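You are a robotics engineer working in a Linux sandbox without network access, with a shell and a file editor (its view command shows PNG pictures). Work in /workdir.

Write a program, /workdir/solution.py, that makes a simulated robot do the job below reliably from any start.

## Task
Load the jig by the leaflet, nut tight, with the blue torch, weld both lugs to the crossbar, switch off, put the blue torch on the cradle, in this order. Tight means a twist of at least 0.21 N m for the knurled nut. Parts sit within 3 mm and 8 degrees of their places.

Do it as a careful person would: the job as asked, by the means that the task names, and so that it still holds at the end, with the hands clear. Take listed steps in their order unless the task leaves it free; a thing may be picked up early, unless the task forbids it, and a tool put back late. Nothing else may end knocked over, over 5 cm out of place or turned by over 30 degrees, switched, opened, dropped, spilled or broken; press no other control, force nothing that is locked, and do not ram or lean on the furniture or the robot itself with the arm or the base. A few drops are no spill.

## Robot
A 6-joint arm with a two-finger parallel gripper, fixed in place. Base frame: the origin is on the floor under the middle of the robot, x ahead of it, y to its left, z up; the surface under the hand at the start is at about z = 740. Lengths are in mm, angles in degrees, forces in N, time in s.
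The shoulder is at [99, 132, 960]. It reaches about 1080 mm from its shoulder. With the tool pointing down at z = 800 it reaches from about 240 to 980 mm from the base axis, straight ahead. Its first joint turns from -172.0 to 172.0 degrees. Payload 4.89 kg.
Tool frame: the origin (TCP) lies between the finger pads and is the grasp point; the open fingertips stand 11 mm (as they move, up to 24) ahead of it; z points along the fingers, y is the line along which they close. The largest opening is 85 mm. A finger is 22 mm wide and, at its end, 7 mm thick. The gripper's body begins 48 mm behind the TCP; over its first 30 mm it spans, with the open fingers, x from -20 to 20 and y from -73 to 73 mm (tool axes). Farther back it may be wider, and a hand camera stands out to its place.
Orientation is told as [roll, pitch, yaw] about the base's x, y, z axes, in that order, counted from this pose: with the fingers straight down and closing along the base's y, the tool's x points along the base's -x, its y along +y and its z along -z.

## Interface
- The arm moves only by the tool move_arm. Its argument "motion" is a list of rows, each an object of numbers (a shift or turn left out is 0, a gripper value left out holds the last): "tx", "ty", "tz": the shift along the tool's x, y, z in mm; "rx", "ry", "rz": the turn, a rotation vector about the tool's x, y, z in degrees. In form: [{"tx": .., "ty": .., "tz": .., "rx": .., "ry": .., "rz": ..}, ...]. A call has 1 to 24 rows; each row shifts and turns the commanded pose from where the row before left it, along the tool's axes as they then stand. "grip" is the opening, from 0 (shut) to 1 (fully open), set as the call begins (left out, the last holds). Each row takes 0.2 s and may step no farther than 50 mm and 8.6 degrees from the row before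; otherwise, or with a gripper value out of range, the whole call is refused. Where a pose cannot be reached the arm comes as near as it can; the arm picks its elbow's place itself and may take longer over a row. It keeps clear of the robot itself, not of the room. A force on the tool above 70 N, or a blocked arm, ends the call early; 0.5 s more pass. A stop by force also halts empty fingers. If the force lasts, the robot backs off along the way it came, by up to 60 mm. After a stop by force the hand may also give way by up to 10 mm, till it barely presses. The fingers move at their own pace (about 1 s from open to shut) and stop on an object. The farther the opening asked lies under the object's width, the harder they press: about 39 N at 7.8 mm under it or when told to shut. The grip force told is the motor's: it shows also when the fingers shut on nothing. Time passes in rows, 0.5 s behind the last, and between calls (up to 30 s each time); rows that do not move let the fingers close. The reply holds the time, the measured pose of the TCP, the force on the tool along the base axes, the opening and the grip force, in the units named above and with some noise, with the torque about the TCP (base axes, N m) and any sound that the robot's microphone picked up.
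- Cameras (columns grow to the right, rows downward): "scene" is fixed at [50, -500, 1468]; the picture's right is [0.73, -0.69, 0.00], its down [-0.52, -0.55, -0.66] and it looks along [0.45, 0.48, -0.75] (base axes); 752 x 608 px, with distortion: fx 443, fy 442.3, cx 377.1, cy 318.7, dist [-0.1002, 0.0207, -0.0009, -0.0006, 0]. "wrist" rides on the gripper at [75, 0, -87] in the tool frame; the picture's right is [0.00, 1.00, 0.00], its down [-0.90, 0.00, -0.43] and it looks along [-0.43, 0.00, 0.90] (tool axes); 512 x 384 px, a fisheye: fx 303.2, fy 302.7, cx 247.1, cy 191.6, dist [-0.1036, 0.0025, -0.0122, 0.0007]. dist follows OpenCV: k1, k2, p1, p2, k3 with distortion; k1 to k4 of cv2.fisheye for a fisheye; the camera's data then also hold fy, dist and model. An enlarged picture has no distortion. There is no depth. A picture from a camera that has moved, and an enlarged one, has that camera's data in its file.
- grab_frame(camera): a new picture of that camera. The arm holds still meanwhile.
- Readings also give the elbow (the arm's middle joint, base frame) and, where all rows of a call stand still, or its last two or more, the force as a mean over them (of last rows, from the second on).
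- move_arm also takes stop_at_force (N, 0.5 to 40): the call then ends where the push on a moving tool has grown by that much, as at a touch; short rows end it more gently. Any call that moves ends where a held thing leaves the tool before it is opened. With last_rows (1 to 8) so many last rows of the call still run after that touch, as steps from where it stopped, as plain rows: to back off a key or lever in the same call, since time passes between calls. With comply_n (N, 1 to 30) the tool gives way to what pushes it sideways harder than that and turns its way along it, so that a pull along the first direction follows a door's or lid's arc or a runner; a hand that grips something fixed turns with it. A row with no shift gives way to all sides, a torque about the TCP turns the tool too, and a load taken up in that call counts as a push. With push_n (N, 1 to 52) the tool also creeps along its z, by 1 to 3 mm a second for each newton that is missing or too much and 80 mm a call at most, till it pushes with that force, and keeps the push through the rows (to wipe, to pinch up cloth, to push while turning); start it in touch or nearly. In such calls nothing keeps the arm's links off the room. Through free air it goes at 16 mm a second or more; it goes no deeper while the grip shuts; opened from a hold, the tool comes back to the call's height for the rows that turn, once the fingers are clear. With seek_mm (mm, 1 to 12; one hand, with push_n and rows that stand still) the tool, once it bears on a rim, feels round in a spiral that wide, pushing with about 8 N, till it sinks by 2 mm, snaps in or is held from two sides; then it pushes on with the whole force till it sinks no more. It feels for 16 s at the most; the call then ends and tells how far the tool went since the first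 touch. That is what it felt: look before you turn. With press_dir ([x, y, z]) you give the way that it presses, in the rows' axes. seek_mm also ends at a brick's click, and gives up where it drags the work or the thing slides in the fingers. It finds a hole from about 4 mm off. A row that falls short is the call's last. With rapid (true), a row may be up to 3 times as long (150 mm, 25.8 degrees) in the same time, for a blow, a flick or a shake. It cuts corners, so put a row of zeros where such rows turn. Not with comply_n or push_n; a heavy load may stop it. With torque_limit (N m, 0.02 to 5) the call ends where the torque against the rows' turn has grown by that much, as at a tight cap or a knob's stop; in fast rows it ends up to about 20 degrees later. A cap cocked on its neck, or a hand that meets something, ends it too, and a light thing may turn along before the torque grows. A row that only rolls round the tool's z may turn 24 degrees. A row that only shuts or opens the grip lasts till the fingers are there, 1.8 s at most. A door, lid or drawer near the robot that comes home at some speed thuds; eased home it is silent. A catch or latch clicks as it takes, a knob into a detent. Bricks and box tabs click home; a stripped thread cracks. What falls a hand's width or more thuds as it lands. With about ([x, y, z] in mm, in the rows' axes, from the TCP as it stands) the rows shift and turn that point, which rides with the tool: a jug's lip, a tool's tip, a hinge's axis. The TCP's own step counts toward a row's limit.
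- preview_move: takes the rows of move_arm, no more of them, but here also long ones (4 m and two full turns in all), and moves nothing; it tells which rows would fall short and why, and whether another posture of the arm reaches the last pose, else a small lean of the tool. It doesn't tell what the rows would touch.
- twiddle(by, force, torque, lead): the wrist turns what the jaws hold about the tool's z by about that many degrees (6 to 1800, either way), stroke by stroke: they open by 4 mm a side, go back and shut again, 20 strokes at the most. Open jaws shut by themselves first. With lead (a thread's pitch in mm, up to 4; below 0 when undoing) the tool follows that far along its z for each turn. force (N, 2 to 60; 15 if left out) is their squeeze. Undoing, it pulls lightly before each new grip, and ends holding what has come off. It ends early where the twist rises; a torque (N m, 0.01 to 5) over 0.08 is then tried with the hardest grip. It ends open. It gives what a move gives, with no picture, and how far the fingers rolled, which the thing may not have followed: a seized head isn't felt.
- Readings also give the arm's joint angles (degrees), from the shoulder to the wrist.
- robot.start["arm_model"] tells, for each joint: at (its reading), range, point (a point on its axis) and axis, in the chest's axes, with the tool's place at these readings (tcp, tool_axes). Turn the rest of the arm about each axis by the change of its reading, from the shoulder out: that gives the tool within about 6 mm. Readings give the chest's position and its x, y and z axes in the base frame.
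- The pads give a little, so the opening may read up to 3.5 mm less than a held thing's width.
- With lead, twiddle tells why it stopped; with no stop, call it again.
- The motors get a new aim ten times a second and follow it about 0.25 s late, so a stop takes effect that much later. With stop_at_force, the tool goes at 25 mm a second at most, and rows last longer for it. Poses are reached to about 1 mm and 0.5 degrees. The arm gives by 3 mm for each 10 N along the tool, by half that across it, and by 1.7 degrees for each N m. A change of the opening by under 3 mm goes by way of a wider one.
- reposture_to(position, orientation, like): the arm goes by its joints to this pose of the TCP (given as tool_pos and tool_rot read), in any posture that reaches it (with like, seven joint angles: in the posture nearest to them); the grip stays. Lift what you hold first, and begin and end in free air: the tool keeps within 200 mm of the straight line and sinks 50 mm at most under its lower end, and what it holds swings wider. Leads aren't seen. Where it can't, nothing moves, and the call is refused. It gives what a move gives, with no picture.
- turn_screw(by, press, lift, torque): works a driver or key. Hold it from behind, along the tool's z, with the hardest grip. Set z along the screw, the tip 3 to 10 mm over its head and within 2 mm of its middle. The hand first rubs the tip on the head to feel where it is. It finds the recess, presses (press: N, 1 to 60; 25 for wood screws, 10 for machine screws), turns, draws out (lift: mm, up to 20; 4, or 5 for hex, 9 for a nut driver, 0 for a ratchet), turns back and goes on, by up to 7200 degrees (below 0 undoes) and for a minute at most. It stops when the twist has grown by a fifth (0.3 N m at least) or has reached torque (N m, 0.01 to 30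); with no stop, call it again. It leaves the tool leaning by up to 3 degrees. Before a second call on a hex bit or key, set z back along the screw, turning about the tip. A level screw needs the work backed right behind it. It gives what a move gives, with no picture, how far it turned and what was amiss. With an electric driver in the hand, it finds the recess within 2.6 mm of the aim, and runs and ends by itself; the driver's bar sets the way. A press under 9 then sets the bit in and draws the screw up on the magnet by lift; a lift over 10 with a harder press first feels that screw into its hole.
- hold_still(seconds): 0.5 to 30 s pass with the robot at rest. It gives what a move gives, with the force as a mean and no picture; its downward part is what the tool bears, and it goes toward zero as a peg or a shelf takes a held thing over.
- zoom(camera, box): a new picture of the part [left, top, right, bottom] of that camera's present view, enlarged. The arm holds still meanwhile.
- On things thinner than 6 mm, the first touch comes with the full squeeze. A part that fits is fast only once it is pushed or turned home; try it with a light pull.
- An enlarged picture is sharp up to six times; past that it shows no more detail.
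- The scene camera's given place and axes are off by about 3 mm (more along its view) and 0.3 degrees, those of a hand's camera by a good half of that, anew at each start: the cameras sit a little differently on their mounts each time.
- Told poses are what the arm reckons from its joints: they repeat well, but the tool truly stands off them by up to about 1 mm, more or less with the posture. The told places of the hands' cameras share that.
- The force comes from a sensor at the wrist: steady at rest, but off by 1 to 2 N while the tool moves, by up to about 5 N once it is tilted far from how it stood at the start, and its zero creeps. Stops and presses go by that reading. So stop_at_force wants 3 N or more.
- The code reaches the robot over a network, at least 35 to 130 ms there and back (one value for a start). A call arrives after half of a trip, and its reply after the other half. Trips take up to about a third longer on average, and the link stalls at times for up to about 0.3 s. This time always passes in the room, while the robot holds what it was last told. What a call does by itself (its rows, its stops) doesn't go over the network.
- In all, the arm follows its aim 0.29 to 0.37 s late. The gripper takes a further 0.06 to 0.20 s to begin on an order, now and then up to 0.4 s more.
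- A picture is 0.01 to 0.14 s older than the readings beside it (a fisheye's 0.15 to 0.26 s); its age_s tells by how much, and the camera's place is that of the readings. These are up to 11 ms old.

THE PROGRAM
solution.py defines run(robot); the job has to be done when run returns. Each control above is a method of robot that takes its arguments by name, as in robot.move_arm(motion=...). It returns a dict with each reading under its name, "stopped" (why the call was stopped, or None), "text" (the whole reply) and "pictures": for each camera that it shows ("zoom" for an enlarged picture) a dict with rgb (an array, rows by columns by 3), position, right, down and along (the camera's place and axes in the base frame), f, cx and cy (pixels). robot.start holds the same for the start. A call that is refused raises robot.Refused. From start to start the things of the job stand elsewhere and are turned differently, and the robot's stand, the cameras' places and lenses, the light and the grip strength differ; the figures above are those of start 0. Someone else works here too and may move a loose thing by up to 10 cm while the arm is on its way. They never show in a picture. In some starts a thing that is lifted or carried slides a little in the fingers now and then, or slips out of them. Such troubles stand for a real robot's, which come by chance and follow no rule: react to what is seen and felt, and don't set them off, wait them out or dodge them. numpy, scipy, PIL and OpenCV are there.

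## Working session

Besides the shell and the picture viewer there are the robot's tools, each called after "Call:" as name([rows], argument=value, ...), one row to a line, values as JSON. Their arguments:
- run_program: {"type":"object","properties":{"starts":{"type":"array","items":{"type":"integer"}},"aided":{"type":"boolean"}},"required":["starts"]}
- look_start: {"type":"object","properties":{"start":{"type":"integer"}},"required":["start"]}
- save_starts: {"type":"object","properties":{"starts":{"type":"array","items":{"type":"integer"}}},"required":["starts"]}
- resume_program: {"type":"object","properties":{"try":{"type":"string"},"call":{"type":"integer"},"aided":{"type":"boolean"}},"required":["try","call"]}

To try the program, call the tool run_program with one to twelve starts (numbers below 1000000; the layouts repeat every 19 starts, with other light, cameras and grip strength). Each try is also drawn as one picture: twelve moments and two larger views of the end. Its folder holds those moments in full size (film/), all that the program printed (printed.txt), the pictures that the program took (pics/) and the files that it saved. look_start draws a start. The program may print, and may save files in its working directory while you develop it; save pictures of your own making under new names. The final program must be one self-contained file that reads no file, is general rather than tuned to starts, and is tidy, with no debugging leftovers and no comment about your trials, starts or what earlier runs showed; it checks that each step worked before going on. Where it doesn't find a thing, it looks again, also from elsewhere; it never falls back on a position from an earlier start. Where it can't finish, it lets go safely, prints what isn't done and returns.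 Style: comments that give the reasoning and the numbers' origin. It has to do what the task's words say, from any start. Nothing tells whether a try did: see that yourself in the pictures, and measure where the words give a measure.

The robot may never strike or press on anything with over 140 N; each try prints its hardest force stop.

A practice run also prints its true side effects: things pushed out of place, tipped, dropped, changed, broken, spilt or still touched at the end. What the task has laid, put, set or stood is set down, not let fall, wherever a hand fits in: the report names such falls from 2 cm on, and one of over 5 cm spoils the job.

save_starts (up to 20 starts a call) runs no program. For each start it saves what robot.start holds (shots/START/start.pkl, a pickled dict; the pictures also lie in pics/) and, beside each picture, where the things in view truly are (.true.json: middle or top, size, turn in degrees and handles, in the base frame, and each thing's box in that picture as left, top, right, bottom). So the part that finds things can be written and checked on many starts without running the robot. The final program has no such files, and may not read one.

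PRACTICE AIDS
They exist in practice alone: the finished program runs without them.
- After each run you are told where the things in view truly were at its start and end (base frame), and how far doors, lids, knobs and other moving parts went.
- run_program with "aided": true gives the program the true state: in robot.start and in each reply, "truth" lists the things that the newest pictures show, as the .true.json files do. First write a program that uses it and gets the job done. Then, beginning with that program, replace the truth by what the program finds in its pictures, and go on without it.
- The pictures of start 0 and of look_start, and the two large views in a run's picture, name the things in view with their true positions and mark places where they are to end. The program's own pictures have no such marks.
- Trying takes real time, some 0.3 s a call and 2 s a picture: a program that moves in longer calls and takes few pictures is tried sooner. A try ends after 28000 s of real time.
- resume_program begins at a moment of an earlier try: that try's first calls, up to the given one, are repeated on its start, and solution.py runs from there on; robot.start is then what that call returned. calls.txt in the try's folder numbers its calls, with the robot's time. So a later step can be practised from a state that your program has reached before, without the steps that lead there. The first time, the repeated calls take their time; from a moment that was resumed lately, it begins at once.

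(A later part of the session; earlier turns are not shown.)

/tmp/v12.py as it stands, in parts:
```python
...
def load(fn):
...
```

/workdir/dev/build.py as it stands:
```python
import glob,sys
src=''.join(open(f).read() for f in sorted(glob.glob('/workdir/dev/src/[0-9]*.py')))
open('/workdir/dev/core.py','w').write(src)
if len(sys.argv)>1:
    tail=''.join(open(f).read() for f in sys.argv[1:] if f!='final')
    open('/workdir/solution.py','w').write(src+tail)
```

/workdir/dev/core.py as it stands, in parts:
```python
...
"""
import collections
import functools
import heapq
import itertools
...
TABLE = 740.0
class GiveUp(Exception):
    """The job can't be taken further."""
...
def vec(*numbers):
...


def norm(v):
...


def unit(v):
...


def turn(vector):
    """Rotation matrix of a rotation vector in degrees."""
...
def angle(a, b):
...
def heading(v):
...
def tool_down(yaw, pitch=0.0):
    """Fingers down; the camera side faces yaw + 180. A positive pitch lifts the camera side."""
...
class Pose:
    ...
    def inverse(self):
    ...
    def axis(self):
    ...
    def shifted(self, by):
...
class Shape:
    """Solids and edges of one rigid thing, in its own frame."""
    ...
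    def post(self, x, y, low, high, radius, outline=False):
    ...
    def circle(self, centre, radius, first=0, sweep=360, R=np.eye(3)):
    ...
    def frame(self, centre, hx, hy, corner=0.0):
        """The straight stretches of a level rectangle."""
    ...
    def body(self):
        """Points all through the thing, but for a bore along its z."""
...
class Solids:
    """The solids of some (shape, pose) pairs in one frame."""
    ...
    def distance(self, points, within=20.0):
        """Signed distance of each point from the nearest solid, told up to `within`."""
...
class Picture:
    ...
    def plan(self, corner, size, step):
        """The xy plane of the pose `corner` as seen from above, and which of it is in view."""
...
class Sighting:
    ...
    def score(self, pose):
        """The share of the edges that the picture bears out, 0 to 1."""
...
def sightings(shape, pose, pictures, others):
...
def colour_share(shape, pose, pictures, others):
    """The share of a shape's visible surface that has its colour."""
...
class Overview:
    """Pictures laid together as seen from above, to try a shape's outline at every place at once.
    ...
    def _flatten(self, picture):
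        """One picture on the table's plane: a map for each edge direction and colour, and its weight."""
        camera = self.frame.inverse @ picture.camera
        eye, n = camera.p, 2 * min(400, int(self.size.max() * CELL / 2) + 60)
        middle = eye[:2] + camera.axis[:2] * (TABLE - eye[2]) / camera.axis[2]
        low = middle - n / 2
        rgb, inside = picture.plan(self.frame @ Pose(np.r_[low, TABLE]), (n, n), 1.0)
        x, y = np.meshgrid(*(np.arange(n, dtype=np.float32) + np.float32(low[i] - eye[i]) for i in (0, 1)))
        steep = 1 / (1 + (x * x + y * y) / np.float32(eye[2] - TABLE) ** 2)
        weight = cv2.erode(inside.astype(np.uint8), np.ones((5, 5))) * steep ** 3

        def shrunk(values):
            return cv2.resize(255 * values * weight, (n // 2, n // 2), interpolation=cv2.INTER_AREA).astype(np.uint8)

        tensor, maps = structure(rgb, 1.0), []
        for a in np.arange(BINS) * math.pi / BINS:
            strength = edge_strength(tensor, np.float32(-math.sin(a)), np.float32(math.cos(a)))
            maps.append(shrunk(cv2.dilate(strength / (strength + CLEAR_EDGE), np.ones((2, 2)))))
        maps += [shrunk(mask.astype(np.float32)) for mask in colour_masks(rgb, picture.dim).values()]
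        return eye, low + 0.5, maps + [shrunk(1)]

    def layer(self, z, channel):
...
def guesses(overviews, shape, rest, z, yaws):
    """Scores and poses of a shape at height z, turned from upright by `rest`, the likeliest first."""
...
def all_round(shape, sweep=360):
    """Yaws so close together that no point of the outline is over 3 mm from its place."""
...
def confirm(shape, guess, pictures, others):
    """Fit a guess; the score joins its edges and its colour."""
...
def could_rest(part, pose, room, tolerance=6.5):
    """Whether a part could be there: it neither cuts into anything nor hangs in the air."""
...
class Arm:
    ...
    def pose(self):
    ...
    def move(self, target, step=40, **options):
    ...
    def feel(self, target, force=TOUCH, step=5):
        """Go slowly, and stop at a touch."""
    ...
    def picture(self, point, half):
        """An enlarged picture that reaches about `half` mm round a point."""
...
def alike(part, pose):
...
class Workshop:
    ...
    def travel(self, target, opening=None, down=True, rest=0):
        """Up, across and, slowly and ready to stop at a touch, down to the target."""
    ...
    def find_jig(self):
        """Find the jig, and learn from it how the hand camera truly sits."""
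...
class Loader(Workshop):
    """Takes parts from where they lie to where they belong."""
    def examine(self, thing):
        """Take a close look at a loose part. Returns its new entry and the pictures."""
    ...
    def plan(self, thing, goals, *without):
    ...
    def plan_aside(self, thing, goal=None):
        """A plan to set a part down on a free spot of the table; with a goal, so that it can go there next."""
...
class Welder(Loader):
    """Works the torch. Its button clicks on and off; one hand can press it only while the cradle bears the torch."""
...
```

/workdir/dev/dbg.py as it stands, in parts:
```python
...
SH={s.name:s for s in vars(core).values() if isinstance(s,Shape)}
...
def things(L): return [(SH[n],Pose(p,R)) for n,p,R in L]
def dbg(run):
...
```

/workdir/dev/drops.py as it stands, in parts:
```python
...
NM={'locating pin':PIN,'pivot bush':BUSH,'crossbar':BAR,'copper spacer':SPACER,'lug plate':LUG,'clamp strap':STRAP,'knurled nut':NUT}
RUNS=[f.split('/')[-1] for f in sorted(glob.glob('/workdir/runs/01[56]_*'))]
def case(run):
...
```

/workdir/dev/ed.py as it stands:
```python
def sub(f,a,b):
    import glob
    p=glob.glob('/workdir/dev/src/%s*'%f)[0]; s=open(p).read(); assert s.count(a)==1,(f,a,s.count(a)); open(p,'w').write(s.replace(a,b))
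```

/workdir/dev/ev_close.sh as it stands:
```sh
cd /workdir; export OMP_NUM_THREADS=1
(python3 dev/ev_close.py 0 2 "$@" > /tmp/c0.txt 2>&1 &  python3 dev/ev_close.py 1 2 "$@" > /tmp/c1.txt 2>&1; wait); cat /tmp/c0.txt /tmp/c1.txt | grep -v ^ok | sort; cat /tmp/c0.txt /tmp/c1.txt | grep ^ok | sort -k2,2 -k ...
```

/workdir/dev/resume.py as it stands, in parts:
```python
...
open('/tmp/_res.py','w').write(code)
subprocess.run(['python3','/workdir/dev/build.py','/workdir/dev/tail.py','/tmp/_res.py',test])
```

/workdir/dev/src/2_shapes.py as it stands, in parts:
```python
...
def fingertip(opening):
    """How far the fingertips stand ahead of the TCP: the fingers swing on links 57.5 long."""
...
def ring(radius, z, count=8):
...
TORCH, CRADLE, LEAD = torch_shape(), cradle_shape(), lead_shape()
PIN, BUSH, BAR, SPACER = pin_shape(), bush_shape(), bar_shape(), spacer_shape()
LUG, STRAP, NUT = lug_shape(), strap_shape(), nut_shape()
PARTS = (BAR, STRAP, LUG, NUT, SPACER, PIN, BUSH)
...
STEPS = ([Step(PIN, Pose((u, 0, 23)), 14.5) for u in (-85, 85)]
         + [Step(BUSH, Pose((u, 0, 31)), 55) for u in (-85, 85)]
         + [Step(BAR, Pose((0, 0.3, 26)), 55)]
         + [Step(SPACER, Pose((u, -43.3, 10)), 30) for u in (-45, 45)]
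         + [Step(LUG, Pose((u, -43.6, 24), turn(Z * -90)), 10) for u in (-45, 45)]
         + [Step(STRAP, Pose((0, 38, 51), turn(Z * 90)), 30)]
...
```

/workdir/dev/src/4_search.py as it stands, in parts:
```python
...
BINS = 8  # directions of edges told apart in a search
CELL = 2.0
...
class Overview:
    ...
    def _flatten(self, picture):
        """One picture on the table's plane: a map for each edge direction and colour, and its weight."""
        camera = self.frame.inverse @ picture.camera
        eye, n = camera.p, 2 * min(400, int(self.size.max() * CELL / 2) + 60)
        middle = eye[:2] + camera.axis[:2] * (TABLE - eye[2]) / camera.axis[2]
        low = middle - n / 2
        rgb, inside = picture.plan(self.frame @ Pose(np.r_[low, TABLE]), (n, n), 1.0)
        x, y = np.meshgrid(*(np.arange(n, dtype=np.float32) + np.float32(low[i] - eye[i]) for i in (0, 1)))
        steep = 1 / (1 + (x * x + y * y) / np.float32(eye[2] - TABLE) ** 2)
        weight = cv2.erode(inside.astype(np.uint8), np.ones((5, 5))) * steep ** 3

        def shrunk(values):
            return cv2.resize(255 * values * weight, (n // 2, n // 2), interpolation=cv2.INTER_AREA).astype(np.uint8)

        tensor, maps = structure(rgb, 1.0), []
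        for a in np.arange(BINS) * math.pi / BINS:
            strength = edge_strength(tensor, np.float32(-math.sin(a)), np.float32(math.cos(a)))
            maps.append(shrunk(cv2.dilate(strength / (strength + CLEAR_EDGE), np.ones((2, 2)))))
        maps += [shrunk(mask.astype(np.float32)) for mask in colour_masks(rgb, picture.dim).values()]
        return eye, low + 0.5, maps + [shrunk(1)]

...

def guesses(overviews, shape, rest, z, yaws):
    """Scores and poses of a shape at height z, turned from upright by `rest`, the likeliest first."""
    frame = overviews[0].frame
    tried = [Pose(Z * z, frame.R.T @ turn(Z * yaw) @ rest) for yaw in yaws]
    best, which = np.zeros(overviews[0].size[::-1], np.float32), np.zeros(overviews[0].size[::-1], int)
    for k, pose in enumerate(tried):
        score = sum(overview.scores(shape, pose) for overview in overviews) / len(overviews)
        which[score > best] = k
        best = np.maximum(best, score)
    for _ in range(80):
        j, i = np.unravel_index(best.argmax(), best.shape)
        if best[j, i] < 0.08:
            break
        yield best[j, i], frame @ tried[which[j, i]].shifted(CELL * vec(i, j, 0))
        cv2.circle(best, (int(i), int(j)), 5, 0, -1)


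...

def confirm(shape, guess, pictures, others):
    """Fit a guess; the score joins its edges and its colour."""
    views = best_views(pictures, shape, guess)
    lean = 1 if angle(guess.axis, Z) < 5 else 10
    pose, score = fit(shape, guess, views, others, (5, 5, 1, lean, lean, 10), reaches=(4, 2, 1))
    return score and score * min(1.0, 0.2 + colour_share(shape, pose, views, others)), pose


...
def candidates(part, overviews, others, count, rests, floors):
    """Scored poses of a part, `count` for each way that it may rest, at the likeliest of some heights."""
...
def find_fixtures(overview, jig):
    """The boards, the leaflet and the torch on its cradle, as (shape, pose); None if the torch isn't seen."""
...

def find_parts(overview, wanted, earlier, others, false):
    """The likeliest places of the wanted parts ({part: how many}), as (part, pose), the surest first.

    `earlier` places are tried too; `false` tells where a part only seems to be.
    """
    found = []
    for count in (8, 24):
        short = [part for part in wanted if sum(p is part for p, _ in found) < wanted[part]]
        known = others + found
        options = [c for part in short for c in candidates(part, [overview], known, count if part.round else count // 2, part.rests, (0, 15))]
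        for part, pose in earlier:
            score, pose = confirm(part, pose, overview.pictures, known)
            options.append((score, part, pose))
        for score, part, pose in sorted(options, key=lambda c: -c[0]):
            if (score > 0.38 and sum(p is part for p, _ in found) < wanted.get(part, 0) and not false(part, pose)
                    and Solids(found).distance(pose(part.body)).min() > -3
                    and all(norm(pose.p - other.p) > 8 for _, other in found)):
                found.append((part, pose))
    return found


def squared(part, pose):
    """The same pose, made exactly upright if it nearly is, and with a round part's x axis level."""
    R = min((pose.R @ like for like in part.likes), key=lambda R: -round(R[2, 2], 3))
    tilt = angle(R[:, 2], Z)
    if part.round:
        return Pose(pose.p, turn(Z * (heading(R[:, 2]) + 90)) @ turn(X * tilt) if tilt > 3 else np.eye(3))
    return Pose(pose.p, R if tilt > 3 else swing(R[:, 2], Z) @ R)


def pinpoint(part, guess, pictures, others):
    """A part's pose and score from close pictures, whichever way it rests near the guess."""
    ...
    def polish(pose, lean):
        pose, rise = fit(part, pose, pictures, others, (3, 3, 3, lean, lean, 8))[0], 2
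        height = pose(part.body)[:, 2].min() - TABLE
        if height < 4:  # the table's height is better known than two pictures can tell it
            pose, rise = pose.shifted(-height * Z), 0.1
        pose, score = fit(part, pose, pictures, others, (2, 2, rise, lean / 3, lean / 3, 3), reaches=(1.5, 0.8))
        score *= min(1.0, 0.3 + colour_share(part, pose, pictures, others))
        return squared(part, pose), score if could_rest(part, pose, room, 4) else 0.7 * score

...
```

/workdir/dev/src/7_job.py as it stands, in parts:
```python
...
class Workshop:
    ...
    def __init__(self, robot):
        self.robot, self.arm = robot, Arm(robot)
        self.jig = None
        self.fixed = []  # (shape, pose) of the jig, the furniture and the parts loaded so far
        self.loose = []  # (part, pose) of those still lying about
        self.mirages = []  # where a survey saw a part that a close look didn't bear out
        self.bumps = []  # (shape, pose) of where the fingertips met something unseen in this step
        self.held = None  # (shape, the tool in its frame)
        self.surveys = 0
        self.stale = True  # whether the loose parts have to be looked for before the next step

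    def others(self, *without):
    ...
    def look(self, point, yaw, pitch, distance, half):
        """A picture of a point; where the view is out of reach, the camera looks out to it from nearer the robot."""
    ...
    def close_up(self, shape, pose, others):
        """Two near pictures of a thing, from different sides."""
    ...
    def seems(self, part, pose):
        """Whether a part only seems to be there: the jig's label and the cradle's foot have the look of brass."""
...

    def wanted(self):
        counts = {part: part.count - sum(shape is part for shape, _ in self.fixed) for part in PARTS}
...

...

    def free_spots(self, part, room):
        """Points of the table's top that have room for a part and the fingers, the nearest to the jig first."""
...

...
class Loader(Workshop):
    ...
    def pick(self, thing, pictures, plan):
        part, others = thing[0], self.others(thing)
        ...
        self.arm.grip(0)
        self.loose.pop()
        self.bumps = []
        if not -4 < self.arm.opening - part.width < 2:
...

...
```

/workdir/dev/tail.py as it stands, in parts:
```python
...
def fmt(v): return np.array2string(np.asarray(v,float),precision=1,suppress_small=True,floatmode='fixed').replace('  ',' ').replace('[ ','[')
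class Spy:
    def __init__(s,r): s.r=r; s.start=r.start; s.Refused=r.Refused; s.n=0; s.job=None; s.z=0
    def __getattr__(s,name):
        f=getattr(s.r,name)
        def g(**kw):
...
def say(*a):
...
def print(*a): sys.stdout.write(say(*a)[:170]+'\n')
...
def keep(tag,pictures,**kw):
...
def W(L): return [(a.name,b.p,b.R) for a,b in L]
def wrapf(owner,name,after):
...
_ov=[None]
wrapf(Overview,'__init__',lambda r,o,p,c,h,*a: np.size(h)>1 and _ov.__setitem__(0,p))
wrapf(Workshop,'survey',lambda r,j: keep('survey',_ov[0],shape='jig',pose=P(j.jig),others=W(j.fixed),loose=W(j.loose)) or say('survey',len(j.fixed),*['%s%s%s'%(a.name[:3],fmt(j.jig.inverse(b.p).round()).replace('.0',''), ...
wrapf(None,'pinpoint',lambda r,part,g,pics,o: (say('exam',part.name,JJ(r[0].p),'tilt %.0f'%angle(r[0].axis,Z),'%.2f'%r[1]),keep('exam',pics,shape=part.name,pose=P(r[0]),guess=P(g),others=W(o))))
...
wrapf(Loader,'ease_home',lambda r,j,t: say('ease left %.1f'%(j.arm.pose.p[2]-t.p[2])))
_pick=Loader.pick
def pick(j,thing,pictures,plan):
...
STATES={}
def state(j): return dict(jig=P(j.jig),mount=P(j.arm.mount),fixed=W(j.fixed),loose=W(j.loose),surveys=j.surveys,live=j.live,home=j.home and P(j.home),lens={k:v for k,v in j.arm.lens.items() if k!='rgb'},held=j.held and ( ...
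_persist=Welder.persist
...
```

```bash
cd /workdir; export OMP_NUM_THREADS=1; cat /tmp/c0.txt /tmp/c1.txt | awk '$3<0.6 && $1=="ok"'; python3 dev/ev_show.py 41:182 $(cat /tmp/c0.txt /tmp/c1.txt | awk '$3<0.57 && $1=="ok" {print substr($4,10) ":" $5}'); cat > /tmp/t38.py <<'EOF'
import sys; sys.path.insert(0,'/workdir/dev')
from dbg import *
R=collections.defaultdict(list)
for f in sorted(glob.glob('/workdir/runs/01[37]_*/dbg.pkl')):
    run=f.split('/')[-2]; D=dbg(run)
    for e in D['pics']:
        if e['tag']=='exam':
            P=SH[e['shape']]; pose=Pose(*e['pose']); pts=pose(P.body); above=pts[:,2].min()-TABLE
            if P is PIN and pose.axis[2]>.99: pts=pts[P.body[:,2]>-23.5]
            g=min(Solids(things(e['others'])).distance(pts).min(),above)
            if abs(g)>.3: R[P.name].append(round(g,1))
for k,v in R.items(): print(k,*sorted(v))
EOF
python3 /tmp/t38.py
```

```text
ok  pin 0.57 016_start23 171 [-0.2 -0.4  1.5] tilt 0/0 z53 12s
ok  pin 0.39 016_start34 172 [ 1.  -0.6 -0.4] tilt 115/118 z21 14s
ok  pin 0.56 016_start43 176 [ 1.   0.3 -0.2] tilt 0/0 z53 13s
ok  nut 0.51 015_start26 336 [0.1 0.8 0.2] tilt 89/90 z26 5s
ok  pin 0.48 016_start25 174 [-1.  -0.6  0.1] tilt 96/98 z28 14s
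ok  nut 0.52 016_start38 178 [ 1.5 -0.8  0.7] tilt 95/90 z15 7s
pin -3.0 -3.0 -3.0 -3.0 -3.0 -3.0 -3.0 -3.0 -3.0 -2.9 -2.9 -2.9 -2.4 -2.3 2.0 3.6 5.4 5.6 5.7 5.7 9.8 11.5 12.4 13.4 13.8 13.8 14.0 14.1 14.1 14.1 14.2 14.5 14.6 14.6 14.7 16.7
bush -15.2 0.4 0.6 0.7 0.9 1.1 1.2 1.4 1.5 1.5 1.8 2.0 2.6
lug -1.6 -0.7 -0.7 -0.6 -0.6 -0.5 -0.5 -0.4 0.4 0.4 0.5 0.5 0.5 0.5 0.6 0.6 0.6 0.8 0.8 0.8 0.8 0.9 1.0 1.1 1.2 1.2 1.3 1.4 1.4 1.7
strap -1.1 -0.9 -0.8 0.4 0.4 0.5 0.9 1.0 1.0 1.0 1.1 1.1 1.1 1.5 1.9 2.0 2.4 2.6
nut 0.4 1.1 1.6 2.2
spacer -0.7 1.8
```

View /tmp/a.png

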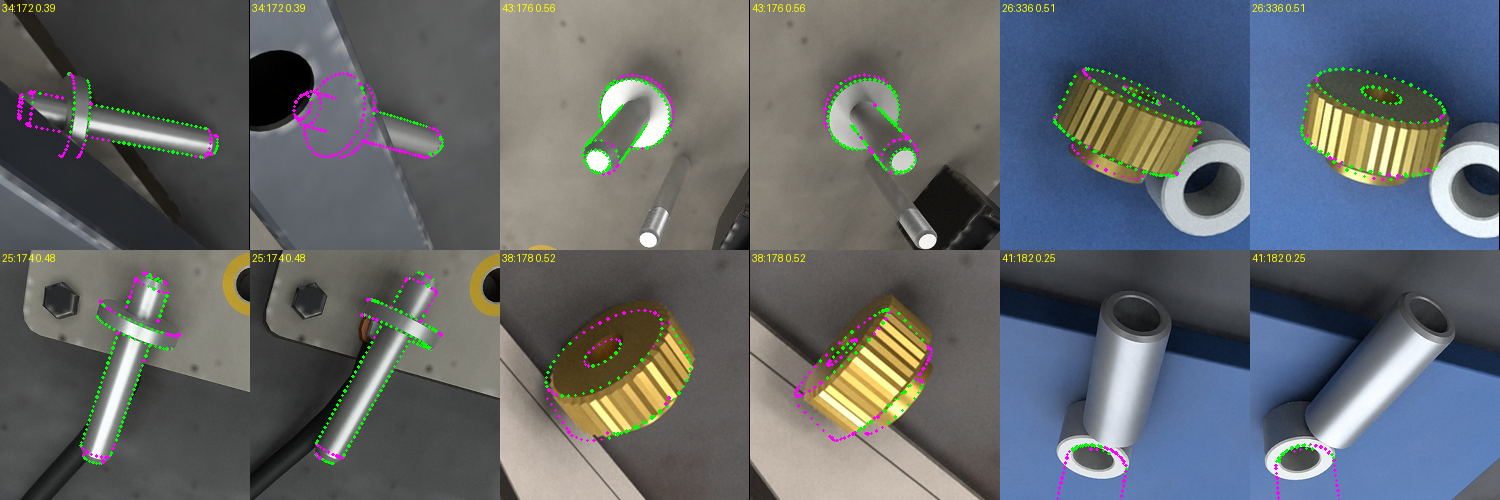

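```bash
cd /workdir; export OMP_NUM_THREADS=1; python3 - <<'EOF'
import sys; sys.path.insert(0,'dev')
from ed import sub
sub('4','''    points = pose(part.body)
    above = points[:, 2].min() - TABLE
    if part is PIN and pose.axis[2] > 0.99:
        points = points[part.body[:, 2] > -23.5]  # its foot may stand in a hole
    return abs(min(room.distance(points).min(), above)) < tolerance
''','''    points = pose(part.body)
    gaps = np.minimum(room.distance(points), points[:, 2] - TABLE)
    if part is PIN and pose.axis[2] > 0.99 and gaps.min() < -tolerance:
        gaps = gaps[part.body[:, 2] > -23.5]  # its foot may be in a hole, and then its collar bears it
    return abs(gaps.min()) < tolerance
''')
sub('4','could_rest(part, pose, room, 4)','could_rest(part, pose, room, 3)')
EOF
python3 dev/build.py; cat > /tmp/t39.py <<'EOF'
import sys; sys.path.insert(0,'/workdir/dev')
from drops import *
res={(r[0],r[1]):r for k in (0,1) for r in pickle.load(open('/tmp/close%d.pkl'%k,'rb'))}
for run,n in (('015_start26',336),('016_start38',178),('016_start25',174),('016_start41',182)):
    D,jig,fixed,T,S,C=case(run); e=[e for e in C if e['n']==n][0]; pics=e['load'](); r=res[run,n]; P=SH[r[2]]; q=Pose(r[3],r[4]); c=vec(*e['truth']['centre'])
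    print(run,[round(angle(p.camera.p-c,Z)) for p in pics],'edge',[round(s.score(q),2) for s in sightings(P,q,pics,fixed)],'col',colour_share(P,q,pics,fixed),'gap',Solids(fixed).distance(q(P.body)).min())
    if P is BUSH:
        best=max((confirm(P,Pose(c,turn(Z*y)@turn(X*90)),pics,fixed) for y in range(0,360,10)),key=lambda t:t[0]); print(best[0],best[1].p-c,heading(best[1].R[:,0]),colour_share(P,best[1],pics,fixed))
        ovs=[Overview([p],c,55) for p in pics]
        for z in (757.5,765.5):
            print([(round(float(s),2),(g.p-c).round().tolist(),round(heading(g.R[:,0])),could_rest(P,g,Solids(fixed))) for s,g in itertools.islice(guesses(ovs,P,turn(X*90),z,all_round(P)),4)])
        print([float(o.layer(760,-1).mean()) for o in ovs],[p.dim for p in pics])
EOF
python3 /tmp/t39.py
```

```text
015_start26 [23, 23] edge [0.78, 0.83] col 0.3333333333333333 gap -1.2756538812345921
016_start38 [35, 34] edge [0.61, 0.45] col 0.88 gap 8.792998861470885
016_start25 [16, 15] edge [0.68, 0.68] col 1.0 gap -4.068719637575339
016_start41 [48, 48] edge [0.29, 0.32] col 0.25 gap 2.0836400229271455
0.8496199741082705 [-0.08415169 -0.44909238  0.08022317] -142.6038939390425 1.0
[(0.11, [54.0, -42.0, -4.0], -103, np.True_), (0.09, [50.0, -52.0, -4.0], -129, np.True_)]
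[(0.11, [46.0, -38.0, 4.0], -103, np.True_), (0.08, [40.0, -48.0, 4.0], -129, np.True_)]
[4.5889668464660645, 7.448022842407227] [np.float64(0.35294117647058826), np.float64(0.37254901960784315)]
```

```bash
cd /workdir; export OMP_NUM_THREADS=1; cat > /tmp/e4.py <<'EOF'
import sys,re; sys.path.insert(0,'dev')
from ed import sub
sub('4','else 0.7 * score','else 0.8 * score')
sub('4','''        weight = cv2.erode(inside.astype(np.uint8), np.ones((5, 5))) * steep ** 3
''','''        weight = cv2.erode(inside.astype(np.uint8), np.ones((5, 5))) * steep ** (3 if len(self.pictures) > 1 else 0)
''')
s=open('dev/src/4_search.py').read()
a=s.index('def find_parts'); b=s.index('def squared')
s=s[:a]+'''def novelties(before, now, known):
    """Points where edges have turned up between two overviews, the most marked first.

    Those at the `known` parts come last: where a part has come or gone, new edges are to be expected.
    """
    z, fresh = TABLE + 16, np.zeros(now.size[::-1], np.float32)
    for k in range(BINS):
        fresh += np.maximum(now.layer(z, k) - cv2.dilate(before.layer(z, k), np.ones((3, 3))).astype(int) - 25, 0)
    worth = np.ones_like(fresh)
    for part, pose in known:
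        for x, y, height in now.frame.inverse(pose(part.body)) / CELL:
            # What stands above the plane is seen up to 22 degrees off the upright.
            cv2.circle(worth, (round(x), round(y)), round(3 + 0.4 * abs(height - z / CELL)), 0.1, -1)
    for _, cell in peaks(cv2.GaussianBlur(fresh * worth, (0, 0), 6), 3, 20):
        yield now.frame(np.r_[CELL * cell, z])


'''+s[a:]
s=s.replace('''    for _ in range(80):
        j, i = np.unravel_index(best.argmax(), best.shape)
        if best[j, i] < 0.08:
            break
        yield best[j, i], frame @ tried[which[j, i]].shifted(CELL * vec(i, j, 0))
        cv2.circle(best, (int(i), int(j)), 5, 0, -1)
''','''    for score, (i, j) in itertools.islice(peaks(best, 0.08, 5), 80):
        yield score, frame @ tried[which[j, i]].shifted(CELL * vec(i, j, 0))
''')
s=s.replace('''def guesses(overviews''','''def peaks(values, least, apart):
    """The highest values of a map, each with its column and row; it uses the map up."""
    while True:
        _, value, _, cell = cv2.minMaxLoc(values)
        if value < least:
            return
        yield value, np.array(cell)
        cv2.circle(values, cell, apart, 0, -1)


def guesses(overviews''')
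open('dev/src/4_search.py','w').write(s)
EOF
python3 /tmp/e4.py; python3 dev/build.py; cat > dev/ev_novel.py <<'EOF'
import sys; sys.path.insert(0,'/workdir/dev')
from drops import *
cv2.setNumThreads(1)
res=[r for k in (0,1) for r in pickle.load(open('/tmp/close%d.pkl'%k,'rb'))]
ranks=collections.Counter()
for run in RUNS:
    D,jig,fixed,T,S,C=case(run); ov=lambda e:Overview(e['load'](),jig((90,0,0)),(310,700),jig.R)
    A,B=ov(S[0]),ov(S[-1]); first=things(S[0]['loose']); out=[]
    pose=lambda t:Pose(t['centre'],turn(Z*(t['yaw']+90*(t['name']=='crossbar'))))
    for t in T:
        P=NM[t['name']]; c=vec(*t['centre'])
        if any(a is P and norm((b.p-c)[:2])<12 for a,b in first): continue
        known=first+[x for x in fixed if x[0] in PARTS]+[(Shape().post(0,0,-5,5,NM[u['name']].radius) if NM[u['name']] is not BAR else BAR,pose(u)) for u in T if u is not t for _ in [0]]
        for k,(a,b) in enumerate(known):
            if not len(a.points): a.points=np.zeros((1,3))
        N=list(itertools.islice(novelties(A,B,known),12))
        r=next((k for k,p in enumerate(N) if norm((p-c)[:2])<P.radius+12),-1); ranks[r]+=1
        if r: out.append('%s%s:%d'%(P.name[:3],jig.inverse(c).astype(int),r))
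    print(run,*out,flush=True)
print(sorted(ranks.items()))
EOF
python3 dev/ev_novel.py
```

```text
015_start19 spa[  51 -408   -6]:2 lug[ -23 -264    0]:4
015_start20 spa[  47 -210   -1]:3 spa[-132 -293   -5]:6 lug[ -84 -363   19]:-1 lug[ -79 -335    7]:-1 nut[238 206   0]:1
015_start21 nut[  2 205  -7]:2
015_start22 lug[ -52 -192  -11]:6 lug[ -21 -320    8]:-1 nut[169 329   0]:4
015_start24 lug[ -55 -110  -12]:2 nut[ 71 119  -8]:-1
015_start26 lug[ -11 -365    9]:-1 lug[ -25 -239  -12]:11 nut[-33 329   9]:7
015_start29 str[ 61 192 -11]:-1
015_start31 str[ 74 270   8]:-1 nut[134 192  -7]:4
015_start33 spa[-115 -128   -5]:1 spa[  61 -386   -5]:1 lug[ -70 -398    4]:-1 nut[ 91 380   7]:1
015_start35 lug[  16 -369   -3]:6 str[ 23 178  -3]:-1 nut[  8 230   4]:5
015_start36 spa[ -26 -494   -2]:8 lug[  26 -152  -12]:3 str[ 71 213   0]:9 nut[-104  205   -1]:3
015_start37 cro[115  46  38]:3 bus[169 251   8]:5 bus[148  98  -6]:1 spa[ -51 -232    5]:2 spa[ -15 -266   -6]:2 str[ 26 200  -4]:5 nut[-47 329   3]:1
016_start23 cro[ 49 127   3]:3 pin[-56  -5  36]:-1 pin[ 88 192   0]:3 bus[ 18 326  20]:6 nut[ 51 229   3]:6
016_start25 pin[ 53 545  -4]:1 pin[130 -37  11]:7 bus[192 269  -6]:1 str[ 37 265   5]:4
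016_start27 cro[96 70 36]:1 pin[ 16 -19  12]:1 bus[-95 286  21]:8
016_start28 str[ 27 170  28]:-1
016_start30 cro[ -6 151   4]:-1 nut[ 83 161  32]:9
016_start32 bus[163 391  -5]:1 str[31 74 12]:5 nut[189 291   0]:4
016_start34 cro[85 82 45]:2 pin[ 72 106   4]:-1 bus[ -1 226   0]:-1 str[ 39 301   7]:8 nut[ 19 432   3]:6
016_start38 pin[-106 -188   -3]:1 bus[-141   77    2]:1 bus[167 271  -5]:-1 str[ 44 143  29]:-1 nut[336 298   0]:4
016_start40 cro[128  73  37]:2 nut[ 74 441   0]:1
016_start41 pin[  6 -42  12]:2 bus[143 439  -5]:2 bus[-80 323   5]:2 str[ 90 202   2]:5 nut[168  10   0]:2
016_start43 cro[89 77 45]:1 pin[-19  11  37]:2 str[143 203 -10]:1
016_start55 bus[ -8 124   8]:-1 str[ 17 111  -4]:-1 nut[-22 513  -8]:1
[(-1, 18), (0, 18), (1, 17), (2, 12), (3, 6), (4, 6), (5, 5), (6, 6), (7, 2), (8, 3), (9, 2), (11, 1)]
```

```bash
cd /workdir; export OMP_NUM_THREADS=1; cat > /tmp/e5.py <<'EOF'
import sys,re; sys.path.insert(0,'dev')
from ed import sub
s=open('dev/src/4_search.py').read()
a=s.index('def find_parts'); b=s.index('def squared')
s=s[:a]+s[b:]
s=s.replace('''def confirm(shape, guess, pictures, others):
    """Fit a guess; the score joins its edges and its colour."""
''','''def known_already(shape, pose, others):
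    return any(other is shape and norm((place.p - pose.p)[:2]) < 10 for other, place in others)


def confirm(shape, guess, pictures, others):
    """Fit a guess; the score joins its edges and its colour."""
''')
s=s.replace('''    return score and score * min(1.0, 0.2 + colour_share(shape, pose, views, others)), pose
''','''    if not score or known_already(shape, pose, others):
        return 0.0, pose
    return score * min(1.0, 0.2 + colour_share(shape, pose, views, others)), pose
''')
s=s.replace('''        score *= min(1.0, 0.3 + colour_share(part, pose, pictures, others))
''','''        score *= min(1.0, 0.3 + colour_share(part, pose, pictures, others)) * (not known_already(part, pose, others))
''')
open('dev/src/4_search.py','w').write(s)
s=open('dev/src/7_job.py').read()
a=s.index('    def wanted(self)'); b=s.index('    def free_spots')
s=s[:a]+'''    def missing(self):
        return [part for part in PARTS if sum(shape is part for shape, _ in self.fixed + self.loose) < part.count]

    def adopt(self, sighted, least):
        """Note the best of some (score, part, pose) as loose parts, so far as they are missing and don't overlap."""
        for score, part, pose in sorted(sighted, key=lambda s: -s[0]):
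            if (score > least and part in self.missing() and not self.seems(part, pose)
                    and not known_already(part, pose, self.loose)
                    and Solids(self.loose).distance(pose(part.body)).min() > -3
                    and all(norm(pose.p - place.p) > 8 for _, place in self.loose)):
                self.loose.append((part, squared(part, pose)))

    def survey(self, du, dv):
        """Look over the whole table; (du, dv) shifts the places looked from."""
        # The pictures are 340 wide on the table and overlap by a third.
        lanes = [self.jig((u + du, v * side + dv, -16))
                 for u, side in ((-35, 1), (195, -1)) for v in range(-460, 461, 230)]
        if norm(lanes[-1] - self.arm.pose.p) < norm(lanes[0] - self.arm.pose.p):
            lanes.reverse()
        pictures = [self.look(point, heading(self.jig.R[:, 0]), 10, 430, 170) for point in lanes]
        return Overview([picture for picture in pictures if picture], self.jig((90, 0, 0)), (310, 700), self.jig.R)

    def track_down(self, part, before, now):
        """Look closely at what has turned up between two surveys from the same places, till a lost part is found."""
        known = [thing for thing in self.fixed + self.loose + self.vacated if thing[0] in PARTS]
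        for spot in itertools.islice(novelties(before, now, known), 5):
            if part in self.missing():
                with contextlib.suppress(Upset):
                    pictures = self.close_up(part, Pose(spot), self.others())
                    pose, score = pinpoint(part, Pose(spot), pictures, self.others())
                    self.adopt([(score, part, pose)], 0.52)

    def find_parts(self, overview, needed, before):
        """Look for the parts where they were, then at what has changed, then everywhere."""
        again = []
        for part, pose in self.loose + self.vacated:
            score, pose = confirm(part, pose, overview.pictures, self.fixed)
            again.append((score, part, pose))
        self.loose = []
        self.adopt(again, 0.45)
        if before:
            self.track_down(needed, before, overview)
        for count in (8, 24):
            # The floors are the table and the boards or the jig.
            self.adopt(again + [found for part in self.missing() for found in candidates(
                part, [overview], self.others(), count if part.round else count // 2, part.rests, (0, 15))], 0.38)

    def take_stock(self, needed):
        """Survey till all is found; after two surveys it is enough to have found the part needed next."""
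        for attempt, shift in enumerate(((0, 0), (40, 115), (-50, -70), (70, 40), (-20, 160))):
            overview, before = self.survey(*shift), self.overviews.get(shift)
            self.overviews.setdefault(shift, overview)
            if CRADLE not in dict(self.fixed):
                self.fixed = find_fixtures(overview, self.jig) or self.fixed
            if CRADLE in dict(self.fixed):
                self.find_parts(overview, needed, before)
            overview.layers.clear()
            if not self.missing() or (attempt and needed in dict(self.loose)):
                self.stale = False
                return
            if attempt == 2:
                self.mirages = []
        raise GiveUp(f"no {needed.name} was found")

'''+s[b:]
s=s.replace('''        self.surveys = 0
''','''        self.overviews = {}  # the first survey from each set of places
''')
s=s.replace('''        self.mirages = []  #''','''        self.vacated = []  # where parts have been picked up
        self.mirages = []  #''')
s=s.replace('''        self.loose.pop()
''','''        self.vacated.append(self.loose.pop())
''')
open('dev/src/7_job.py','w').write(s)
sub('1','import collections\n','import collections\nimport contextlib\n')
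EOF
python3 /tmp/e5.py; python3 dev/build.py; bash dev/ev_close.sh
```

```text
Still running in the background as job /tmp/bash_jobs.1000/ba483c8e4ccb (pid 21745).
```

```bash
cd /workdir; export OMP_NUM_THREADS=1; cat /tmp/bash_jobs.1000/ba483c8e4ccb/stdout; cat > dev/ev_plan.py <<'EOF'
import sys; sys.path.insert(0,'/workdir/dev')
from drops import *
import time
res=[r for k in (0,1) for r in pickle.load(open('/tmp/close%d.pkl'%k,'rb'))]
cnt=collections.Counter()
def worlds():
  for run in RUNS:
    D,jig,fixed,T,S,C=case(run); first=things(S[0]['loose'])
    for r in res:
        if r[0]!=run or not r[6]: continue
        P=SH[r[2]]; pose=Pose(r[3],r[4]); k=next(i for i,s in enumerate(STEPS) if s.part is P)
        w=Loader.__new__(Loader); w.jig=jig; w.bumps=[]; w.last_joint=lambda:0; w.nudges=0
        done=[(s.part,jig@s.place) for s in STEPS[:k]]
        w.fixed=[x for x in fixed if x[0] not in PARTS]+done
        later={s.part for s in STEPS[k+1:]}-{P}
        w.loose=[x for x in first if x[0] in later and Solids([x]).distance(pose(P.body)).min()>-1]
        if Solids(done).distance(pose(P.body)).min()<-2: continue
        thing=(P,pose); w.loose.append(thing)
        yield run,r[1],w,thing,jig@STEPS[k].place
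if __name__=='__main__':
  for run,n,w,thing,goal in worlds():
    P,pose=thing; t0=time.time()
    how='direct' if w.plan(thing,alike(P,goal)) else 'aside' if w.plan_aside(thing,goal) else 'NONE'
    cnt[how]+=1
    if how!='direct' or time.time()-t0>15: print(how,run,n,P.name,w.jig.inverse(pose.p).astype(int),'up',pose.R[2].round(2),'%.0fs'%(time.time()-t0),flush=True)
  print(cnt)
EOF
python3 dev/ev_plan.py
```

```text
BAD bush 0.25 016_start41 182 [ 20.  -30.7  32.1] tilt 0/89 z21 8s
BAD crossbar 0.57 016_start30 189 [-0.   0.5  0. ] tilt 0/90 z20 34s
BAD lug 0.69 015_start21 320 [-6.4 -3.2  8.3] tilt 0/0 z23 15s
BAD lug 0.83 015_start20 273 [  4.8  28.1 -10.7] tilt 18/90 z35 16s
BAD nut 0.44 016_start30 201 [ 14.8  -1.2 -32.7] tilt 84/0 z48 7s
BAD strap 0.54 016_start28 194 [ 11.8  -0.1 -33. ] tilt 89/0 z45 12s
BAD strap 0.55 016_start38 174 [  9.3  -4.9 -27.6] tilt 86/0 z45 13s
crossbar 32s  0.68 0.70 0.75 0.77 0.77 0.81 0.83 0.84 0.87 0.89 0.89 0.92 0.94
spacer 0s  0.54 0.87 0.88 0.89 0.92 0.94 0.94 0.94 0.95 0.95 0.96 0.97 0.97 0.98
nut 6s  0.51 0.52 0.70 0.72 0.73 0.74 0.75 0.75 0.75 0.79 0.82 0.86 0.87 0.87 0.88 0.90 0.90 0.91 0.92 0.93 0.94 0.95 0.95
lug 15s  0.68 0.80 0.81 0.83 0.84 0.85 0.86 0.88 0.89 0.89 0.89 0.90 0.91 0.91 0.91 0.92 0.92 0.95
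bush 8s  0.63 0.71 0.76 0.76 0.76 0.78 0.78 0.78 0.78 0.79 0.79 0.79 0.80 0.81 0.81 0.81 0.83 0.83 0.86 0.88 0.89 0.90 0.91 0.91
strap 13s  0.71 0.87 0.88 0.91 0.94 0.94 0.94 0.95 0.95 0.95 0.96 0.96 0.96 0.97 0.97 0.97 0.98 0.98 0.98 0.98 0.99 0.99
pin 12s  0.39 0.55 0.60 0.65 0.67 0.68 0.69 0.71 0.71 0.71 0.74 0.75 0.78 0.80 0.80 0.82 0.87 0.88 0.89 0.89
NONE 015_start19 302 lug [   5 -419    9] up [ 0.   -0.46  0.89] 2s
aside 015_start20 285 nut [239 207   0] up [ 0.  1. -0.] 48s
NONE 015_start22 419 lug [ -51 -192  -11] up [0. 0. 1.] 1s
NONE 015_start22 423 lug [ -21 -320    8] up [ 0.01 -0.38  0.92] 1s
aside 015_start22 431 nut [169 329  -1] up [ 0.    0.53 -0.85] 41s
NONE 015_start29 347 strap [ 60 192 -11] up [ 0. -0.  1.] 1s
NONE 015_start33 382 strap [ 76 266  14] up [ 0. -1.  0.] 1s
NONE 015_start35 295 lug [  16 -369   -5] up [-0.15 -0.27  0.95] 1s
NONE 015_start35 303 strap [ 23 177  -3] up [ 0. -1.  0.] 1s
aside 015_start37 272 nut [-46 329   2] up [ 0.  0. -1.] 38s
aside 016_start25 170 pin [ 54 544  -4] up [ 0.    0.99 -0.16] 26s
NONE 016_start25 186 strap [ 38 265   5] up [ 0.01 -0.36  0.93] 1s
aside 016_start28 198 nut [170 275  -8] up [ 0.  0. -1.] 37s
aside 016_start32 170 pin [ 52 423  -3] up [ 0.    0.99 -0.17] 21s
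aside 016_start32 174 pin [128 -96  -3] up [ 0.    0.99 -0.16] 26s
NONE 016_start32 186 strap [31 75 14] up [ 0. -1.  0.] 0s
aside 016_start34 172 pin [ 73 105   3] up [ 0.    0.9  -0.43] 27s
aside 016_start38 158 pin [-106 -188   -3] up [ 0.    0.99 -0.17] 23s
aside 016_start40 191 nut [ 74 443  -1] up [ 0.    0.68 -0.73] 43s
aside 016_start43 172 pin [ -6 581  -3] up [ 0.    0.99 -0.17] 23s
aside 016_start43 192 nut [212 123  -7] up [ 0.  0. -1.] 41s
NONE 016_start55 183 strap [ 17 111  -4] up [-0.  1.  0.] 0s
Counter({'direct': 112, 'aside': 12, 'NONE': 10})
```

```bash
cd /workdir; export OMP_NUM_THREADS=1; python3 - <<'EOF'
import sys; sys.path.insert(0,'dev')
from ed import sub
sub('4','''        middle = eye[:2] + camera.axis[:2] * (TABLE - eye[2]) / camera.axis[2]
        low = middle - n / 2
''','''        lens, (height, width) = picture.lens, picture.rgb.shape[:2]
        middle = camera.R @ vec(width / 2 - lens["cx"], height / 2 - lens["cy"], lens["f"])
        low = eye[:2] + middle[:2] * (TABLE - eye[2]) / middle[2] - n / 2
''')
s=open('dev/tail.py').read()
s=s.replace("wrapf(Workshop,'survey',lambda r,j: keep('survey',_ov[0],","wrapf(Workshop,'find_parts',lambda r,j,*a: keep('survey',_ov[0],")
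s=s.replace("surveys=j.surveys,","vacated=W(j.vacated),")
s=s.replace("_pick=Loader.pick","""_nov=novelties
def novelties(*a):
    L=list(itertools.islice(_nov(*a),6)); say('novel',*[fmt(SPY.job.jig.inverse(p)[:2].round()).replace('.0','') for p in L]); return iter(L)
_pick=Loader.pick""")
open('dev/tail.py','w').write(s)
EOF
cat dev/resume.py; cat > dev/x_drag.py <<'EOF'

def main(robot):
    j=Welder(robot); j.find_jig(); j.take_stock(PIN)
    def tr(name): return [fmt(t['centre'])+'/%d/%d'%(t['yaw'],t['tilt']) for t in TRUTH[name][:1]]
    for part in (BAR,SPACER,NUT,BUSH,PIN):
        L=[t for t in j.loose if t[0] is part and t[1].p[2]<TABLE+22]
        if not L: continue
        thing,pics=j.examine(L[0]); pose=thing[1]; body=pose(part.body); room=Solids(j.others(thing))
        ways=ring(1,0,12) if pose.axis[2]>.9 else [s*unit(pose.axis*(1,1,0)) for s in (1,-1)]
        way=max(ways,key=lambda w:room.distance(body+30*w,60).min())
        top=np.r_[pose.p[:2],body[:,2].max()]
        tool=min((Pose(top+Z*fingertip(0),tool_down(y)) for y in range(0,360,30)),key=wrist_cost)
        j.travel(tool.shifted(Z*15),0); j.arm.feel(tool.shifted(-12*Z),4,2)
        j.arm.move(j.arm.pose.shifted(15*way),3,push_n=6); say('F',fmt(j.arm.reading['contact_force']),'way',fmt(way))
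        j.arm.move(j.arm.pose.shifted(15*way),3,push_n=6); say('F',fmt(j.arm.reading['contact_force']))
        j.arm.move(j.arm.pose.shifted(25*Z),10)
        j.loose.remove(thing); j.loose.append((part,pose.shifted(15*way)))
        t2,_=j.examine(j.loose[-1]); print(part.name,'tilt %.0f'%angle(pose.axis,Z),'moved',fmt(t2[1].p-pose.p),'asked',fmt(30*way))
EOF
python3 dev/build.py; python3 dev/build.py dev/tail.py dev/x_drag.py
```

```text
"""python3 dev/resume.py RUN CALL test.py : builds solution.py that resumes with the state saved at that call; test.py defines test(job)"""
import sys,pickle,glob,base64,subprocess,zlib
run,call,test=sys.argv[1],int(sys.argv[2]),sys.argv[3]
f=sorted(glob.glob('/workdir/runs/*'+run))[-1]
S=pickle.load(open(f+'/dbg.pkl','rb'))['states']
print('states at',sorted(S))
st=S[call]
code='''
import base64,zlib
ST=pickle.loads(zlib.decompress(base64.b64decode(%r)))
SH={s.name:s for s in list(globals().values()) if isinstance(s,Shape)}
def things(L): return [(SH[n],Pose(p,R)) for n,p,R in L]
def main(robot):
    robot.start=dict(robot.start,pictures={'wrist':dict(ST['lens'],rgb=np.zeros((384,512,3),np.uint8))})
    j=Welder(robot)
    j.jig,j.arm.mount,j.fixed,j.loose,j.surveys,j.live=Pose(*ST['jig']),Pose(*ST['mount']),things(ST['fixed']),things(ST['loose']),ST['surveys'],ST['live']
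    j.home=ST['home'] and Pose(*ST['home']); j.held=ST['held'] and (SH[ST['held'][0]],Pose(*ST['held'][1:]))
    test(j)
'''%base64.b64encode(zlib.compress(pickle.dumps(st))).decode()
open('/tmp/_res.py','w').write(code)
subprocess.run(['python3','/workdir/dev/build.py','/workdir/dev/tail.py','/tmp/_res.py',test])
```

Call:
run_program(starts=[19,24], aided=true)

```text
start 19: the program ran to its end; ended at 207 s after 88 calls; force stops 0; side effects: none; picture: runs/018_start19/film.png
truly, at the start (base frame, mm): crossbar middle [681.0, 319.0, 760.0], turned -96.0 degrees; locating pin middle [692.0, 512.0, 789.0], turned 51.0 degrees; pivot bush middle [769.0, 440.0, 750.0], turned -87.0 degrees; copper spacer middle [703.0, -261.0, 750.0], turned 4.0 degrees; lug plate middle [573.0, -177.0, 763.0], turned -73.0 degrees; locating pin middle [549.0, 151.0, 793.0], turned -27.0 degrees; pivot bush middle [481.0, 366.0, 765.0], turned -177.0 degrees; copper spacer middle [771.0, 154.0, 750.0], turned 118.0 degrees; lug plate middle [596.0, -254.0, 763.0], turned -73.0 degrees; clamp strap middle [694.0, 428.0, 764.0], turned -90.0 degrees; knurled nut middle [714.0, 568.0, 754.0], turned -81.0 degrees; blue torch middle [810.0, -134.0, 807.0], turned -90.0 degrees; cradle top [810.0, -160.0, 819.0], turned -90.0 degrees; blue lug board middle [566.0, -155.0, 752.0], turned -73.0 degrees
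truly, at the end (base frame, mm): crossbar middle [676.0, 319.0, 760.0], turned -96.0 degrees; locating pin middle [692.0, 512.0, 789.0], turned 51.0 degrees; pivot bush middle [793.0, 440.0, 749.0], turned -87.0 degrees; locating pin middle [549.0, 151.0, 793.0], turned -27.0 degrees; pivot bush middle [481.0, 366.0, 765.0], turned -177.0 degrees; copper spacer middle [786.0, 179.0, 750.0], turned 118.0 degrees; clamp strap middle [694.0, 428.0, 764.0], turned -90.0 degrees; knurled nut middle [748.0, 575.0, 755.0], turned -7.0 degrees; blue torch middle [810.0, -134.0, 807.0], turned -90.0 degrees; cradle top [810.0, -160.0, 819.0], turned -90.0 degrees; blue pin board middle [614.0, 464.0, 754.0], turned -90.0 degrees; leaflet middle [994.0, 282.0, 873.0], turned -109.0 degrees
truly, parts that move: red torch button slides from 0 (shut) to 4 (open) mm: -0 at the start, -0 to -0 on the way, -0 at the end
[43 t86] crossbar tilt 0 moved [-4.8 -0.5 -0.0] asked [-30.0  0.0  0.0]
[58 t139] spacer tilt 0 moved [15.3 24.6 0.0] asked [15.0 26.0 0.0]
[73 t178] nut tilt 49 moved [33.7 6.6 0.9] asked [0.3 30.0 0.0]
[88 t207] bush tilt 90 moved [24.4 0.5 -0.0] asked [30.0 1.5 0.0]

start 24: the program ran to its end; ended at 200 s after 88 calls; force stops 0; side effects: none; picture: runs/018_start24/film.png
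truly, at the start (base frame, mm): crossbar middle [748.0, 207.0, 760.0], turned -90.0 degrees; locating pin middle [781.0, 100.0, 793.0], turned -34.0 degrees; pivot bush middle [589.0, 183.0, 765.0], turned 15.0 degrees; copper spacer middle [711.0, -344.0, 750.0], turned -123.0 degrees; lug plate middle [605.0, -228.0, 763.0], turned -96.0 degrees; locating pin middle [686.0, 601.0, 751.0], turned 160.0 degrees; pivot bush middle [712.0, 309.0, 765.0], turned -99.0 degrees; copper spacer middle [719.0, -251.0, 750.0], turned 136.0 degrees; lug plate middle [597.0, -307.0, 763.0], turned -96.0 degrees; clamp strap middle [797.0, 369.0, 764.0], turned -98.0 degrees; knurled nut middle [890.0, 327.0, 748.0], turned -105.0 degrees; blue torch middle [910.0, -234.0, 807.0], turned -90.0 degrees; cradle top [910.0, -260.0, 819.0], turned -90.0 degrees; blue lug board middle [608.0, -205.0, 752.0], turned -96.0 degrees
truly, at the end (base frame, mm): crossbar middle [754.0, 215.0, 760.0], turned -90.0 degrees; locating pin middle [781.0, 100.0, 793.0], turned -34.0 degrees; pivot bush middle [589.0, 183.0, 765.0], turned 15.0 degrees; locating pin middle [694.0, 627.0, 751.0], turned 160.0 degrees; pivot bush middle [712.0, 309.0, 765.0], turned -99.0 degrees; clamp strap middle [797.0, 369.0, 764.0], turned -98.0 degrees; knurled nut middle [915.0, 327.0, 748.0], turned -105.0 degrees; blue pin board middle [722.0, 414.0, 754.0], turned -98.0 degrees
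truly, parts that move: red torch button slides from 0 (shut) to 4 (open) mm: -0 at the start, -0 to -0 on the way, -0 at the end
[43 t86] crossbar tilt 0 moved [6.5 8.2 0.0] asked [15.0 26.0 0.0]
[58 t111] spacer tilt 0 moved [28.5 0.2 0.0] asked [30.0 0.0 0.0]
[73 t153] nut tilt 0 moved [25.7 -0.1 0.0] asked [30.0 0.0 0.0]
[88 t200] pin tilt 99 moved [8.3 25.7 -0.0] asked [9.2 28.6 -0.0]
```

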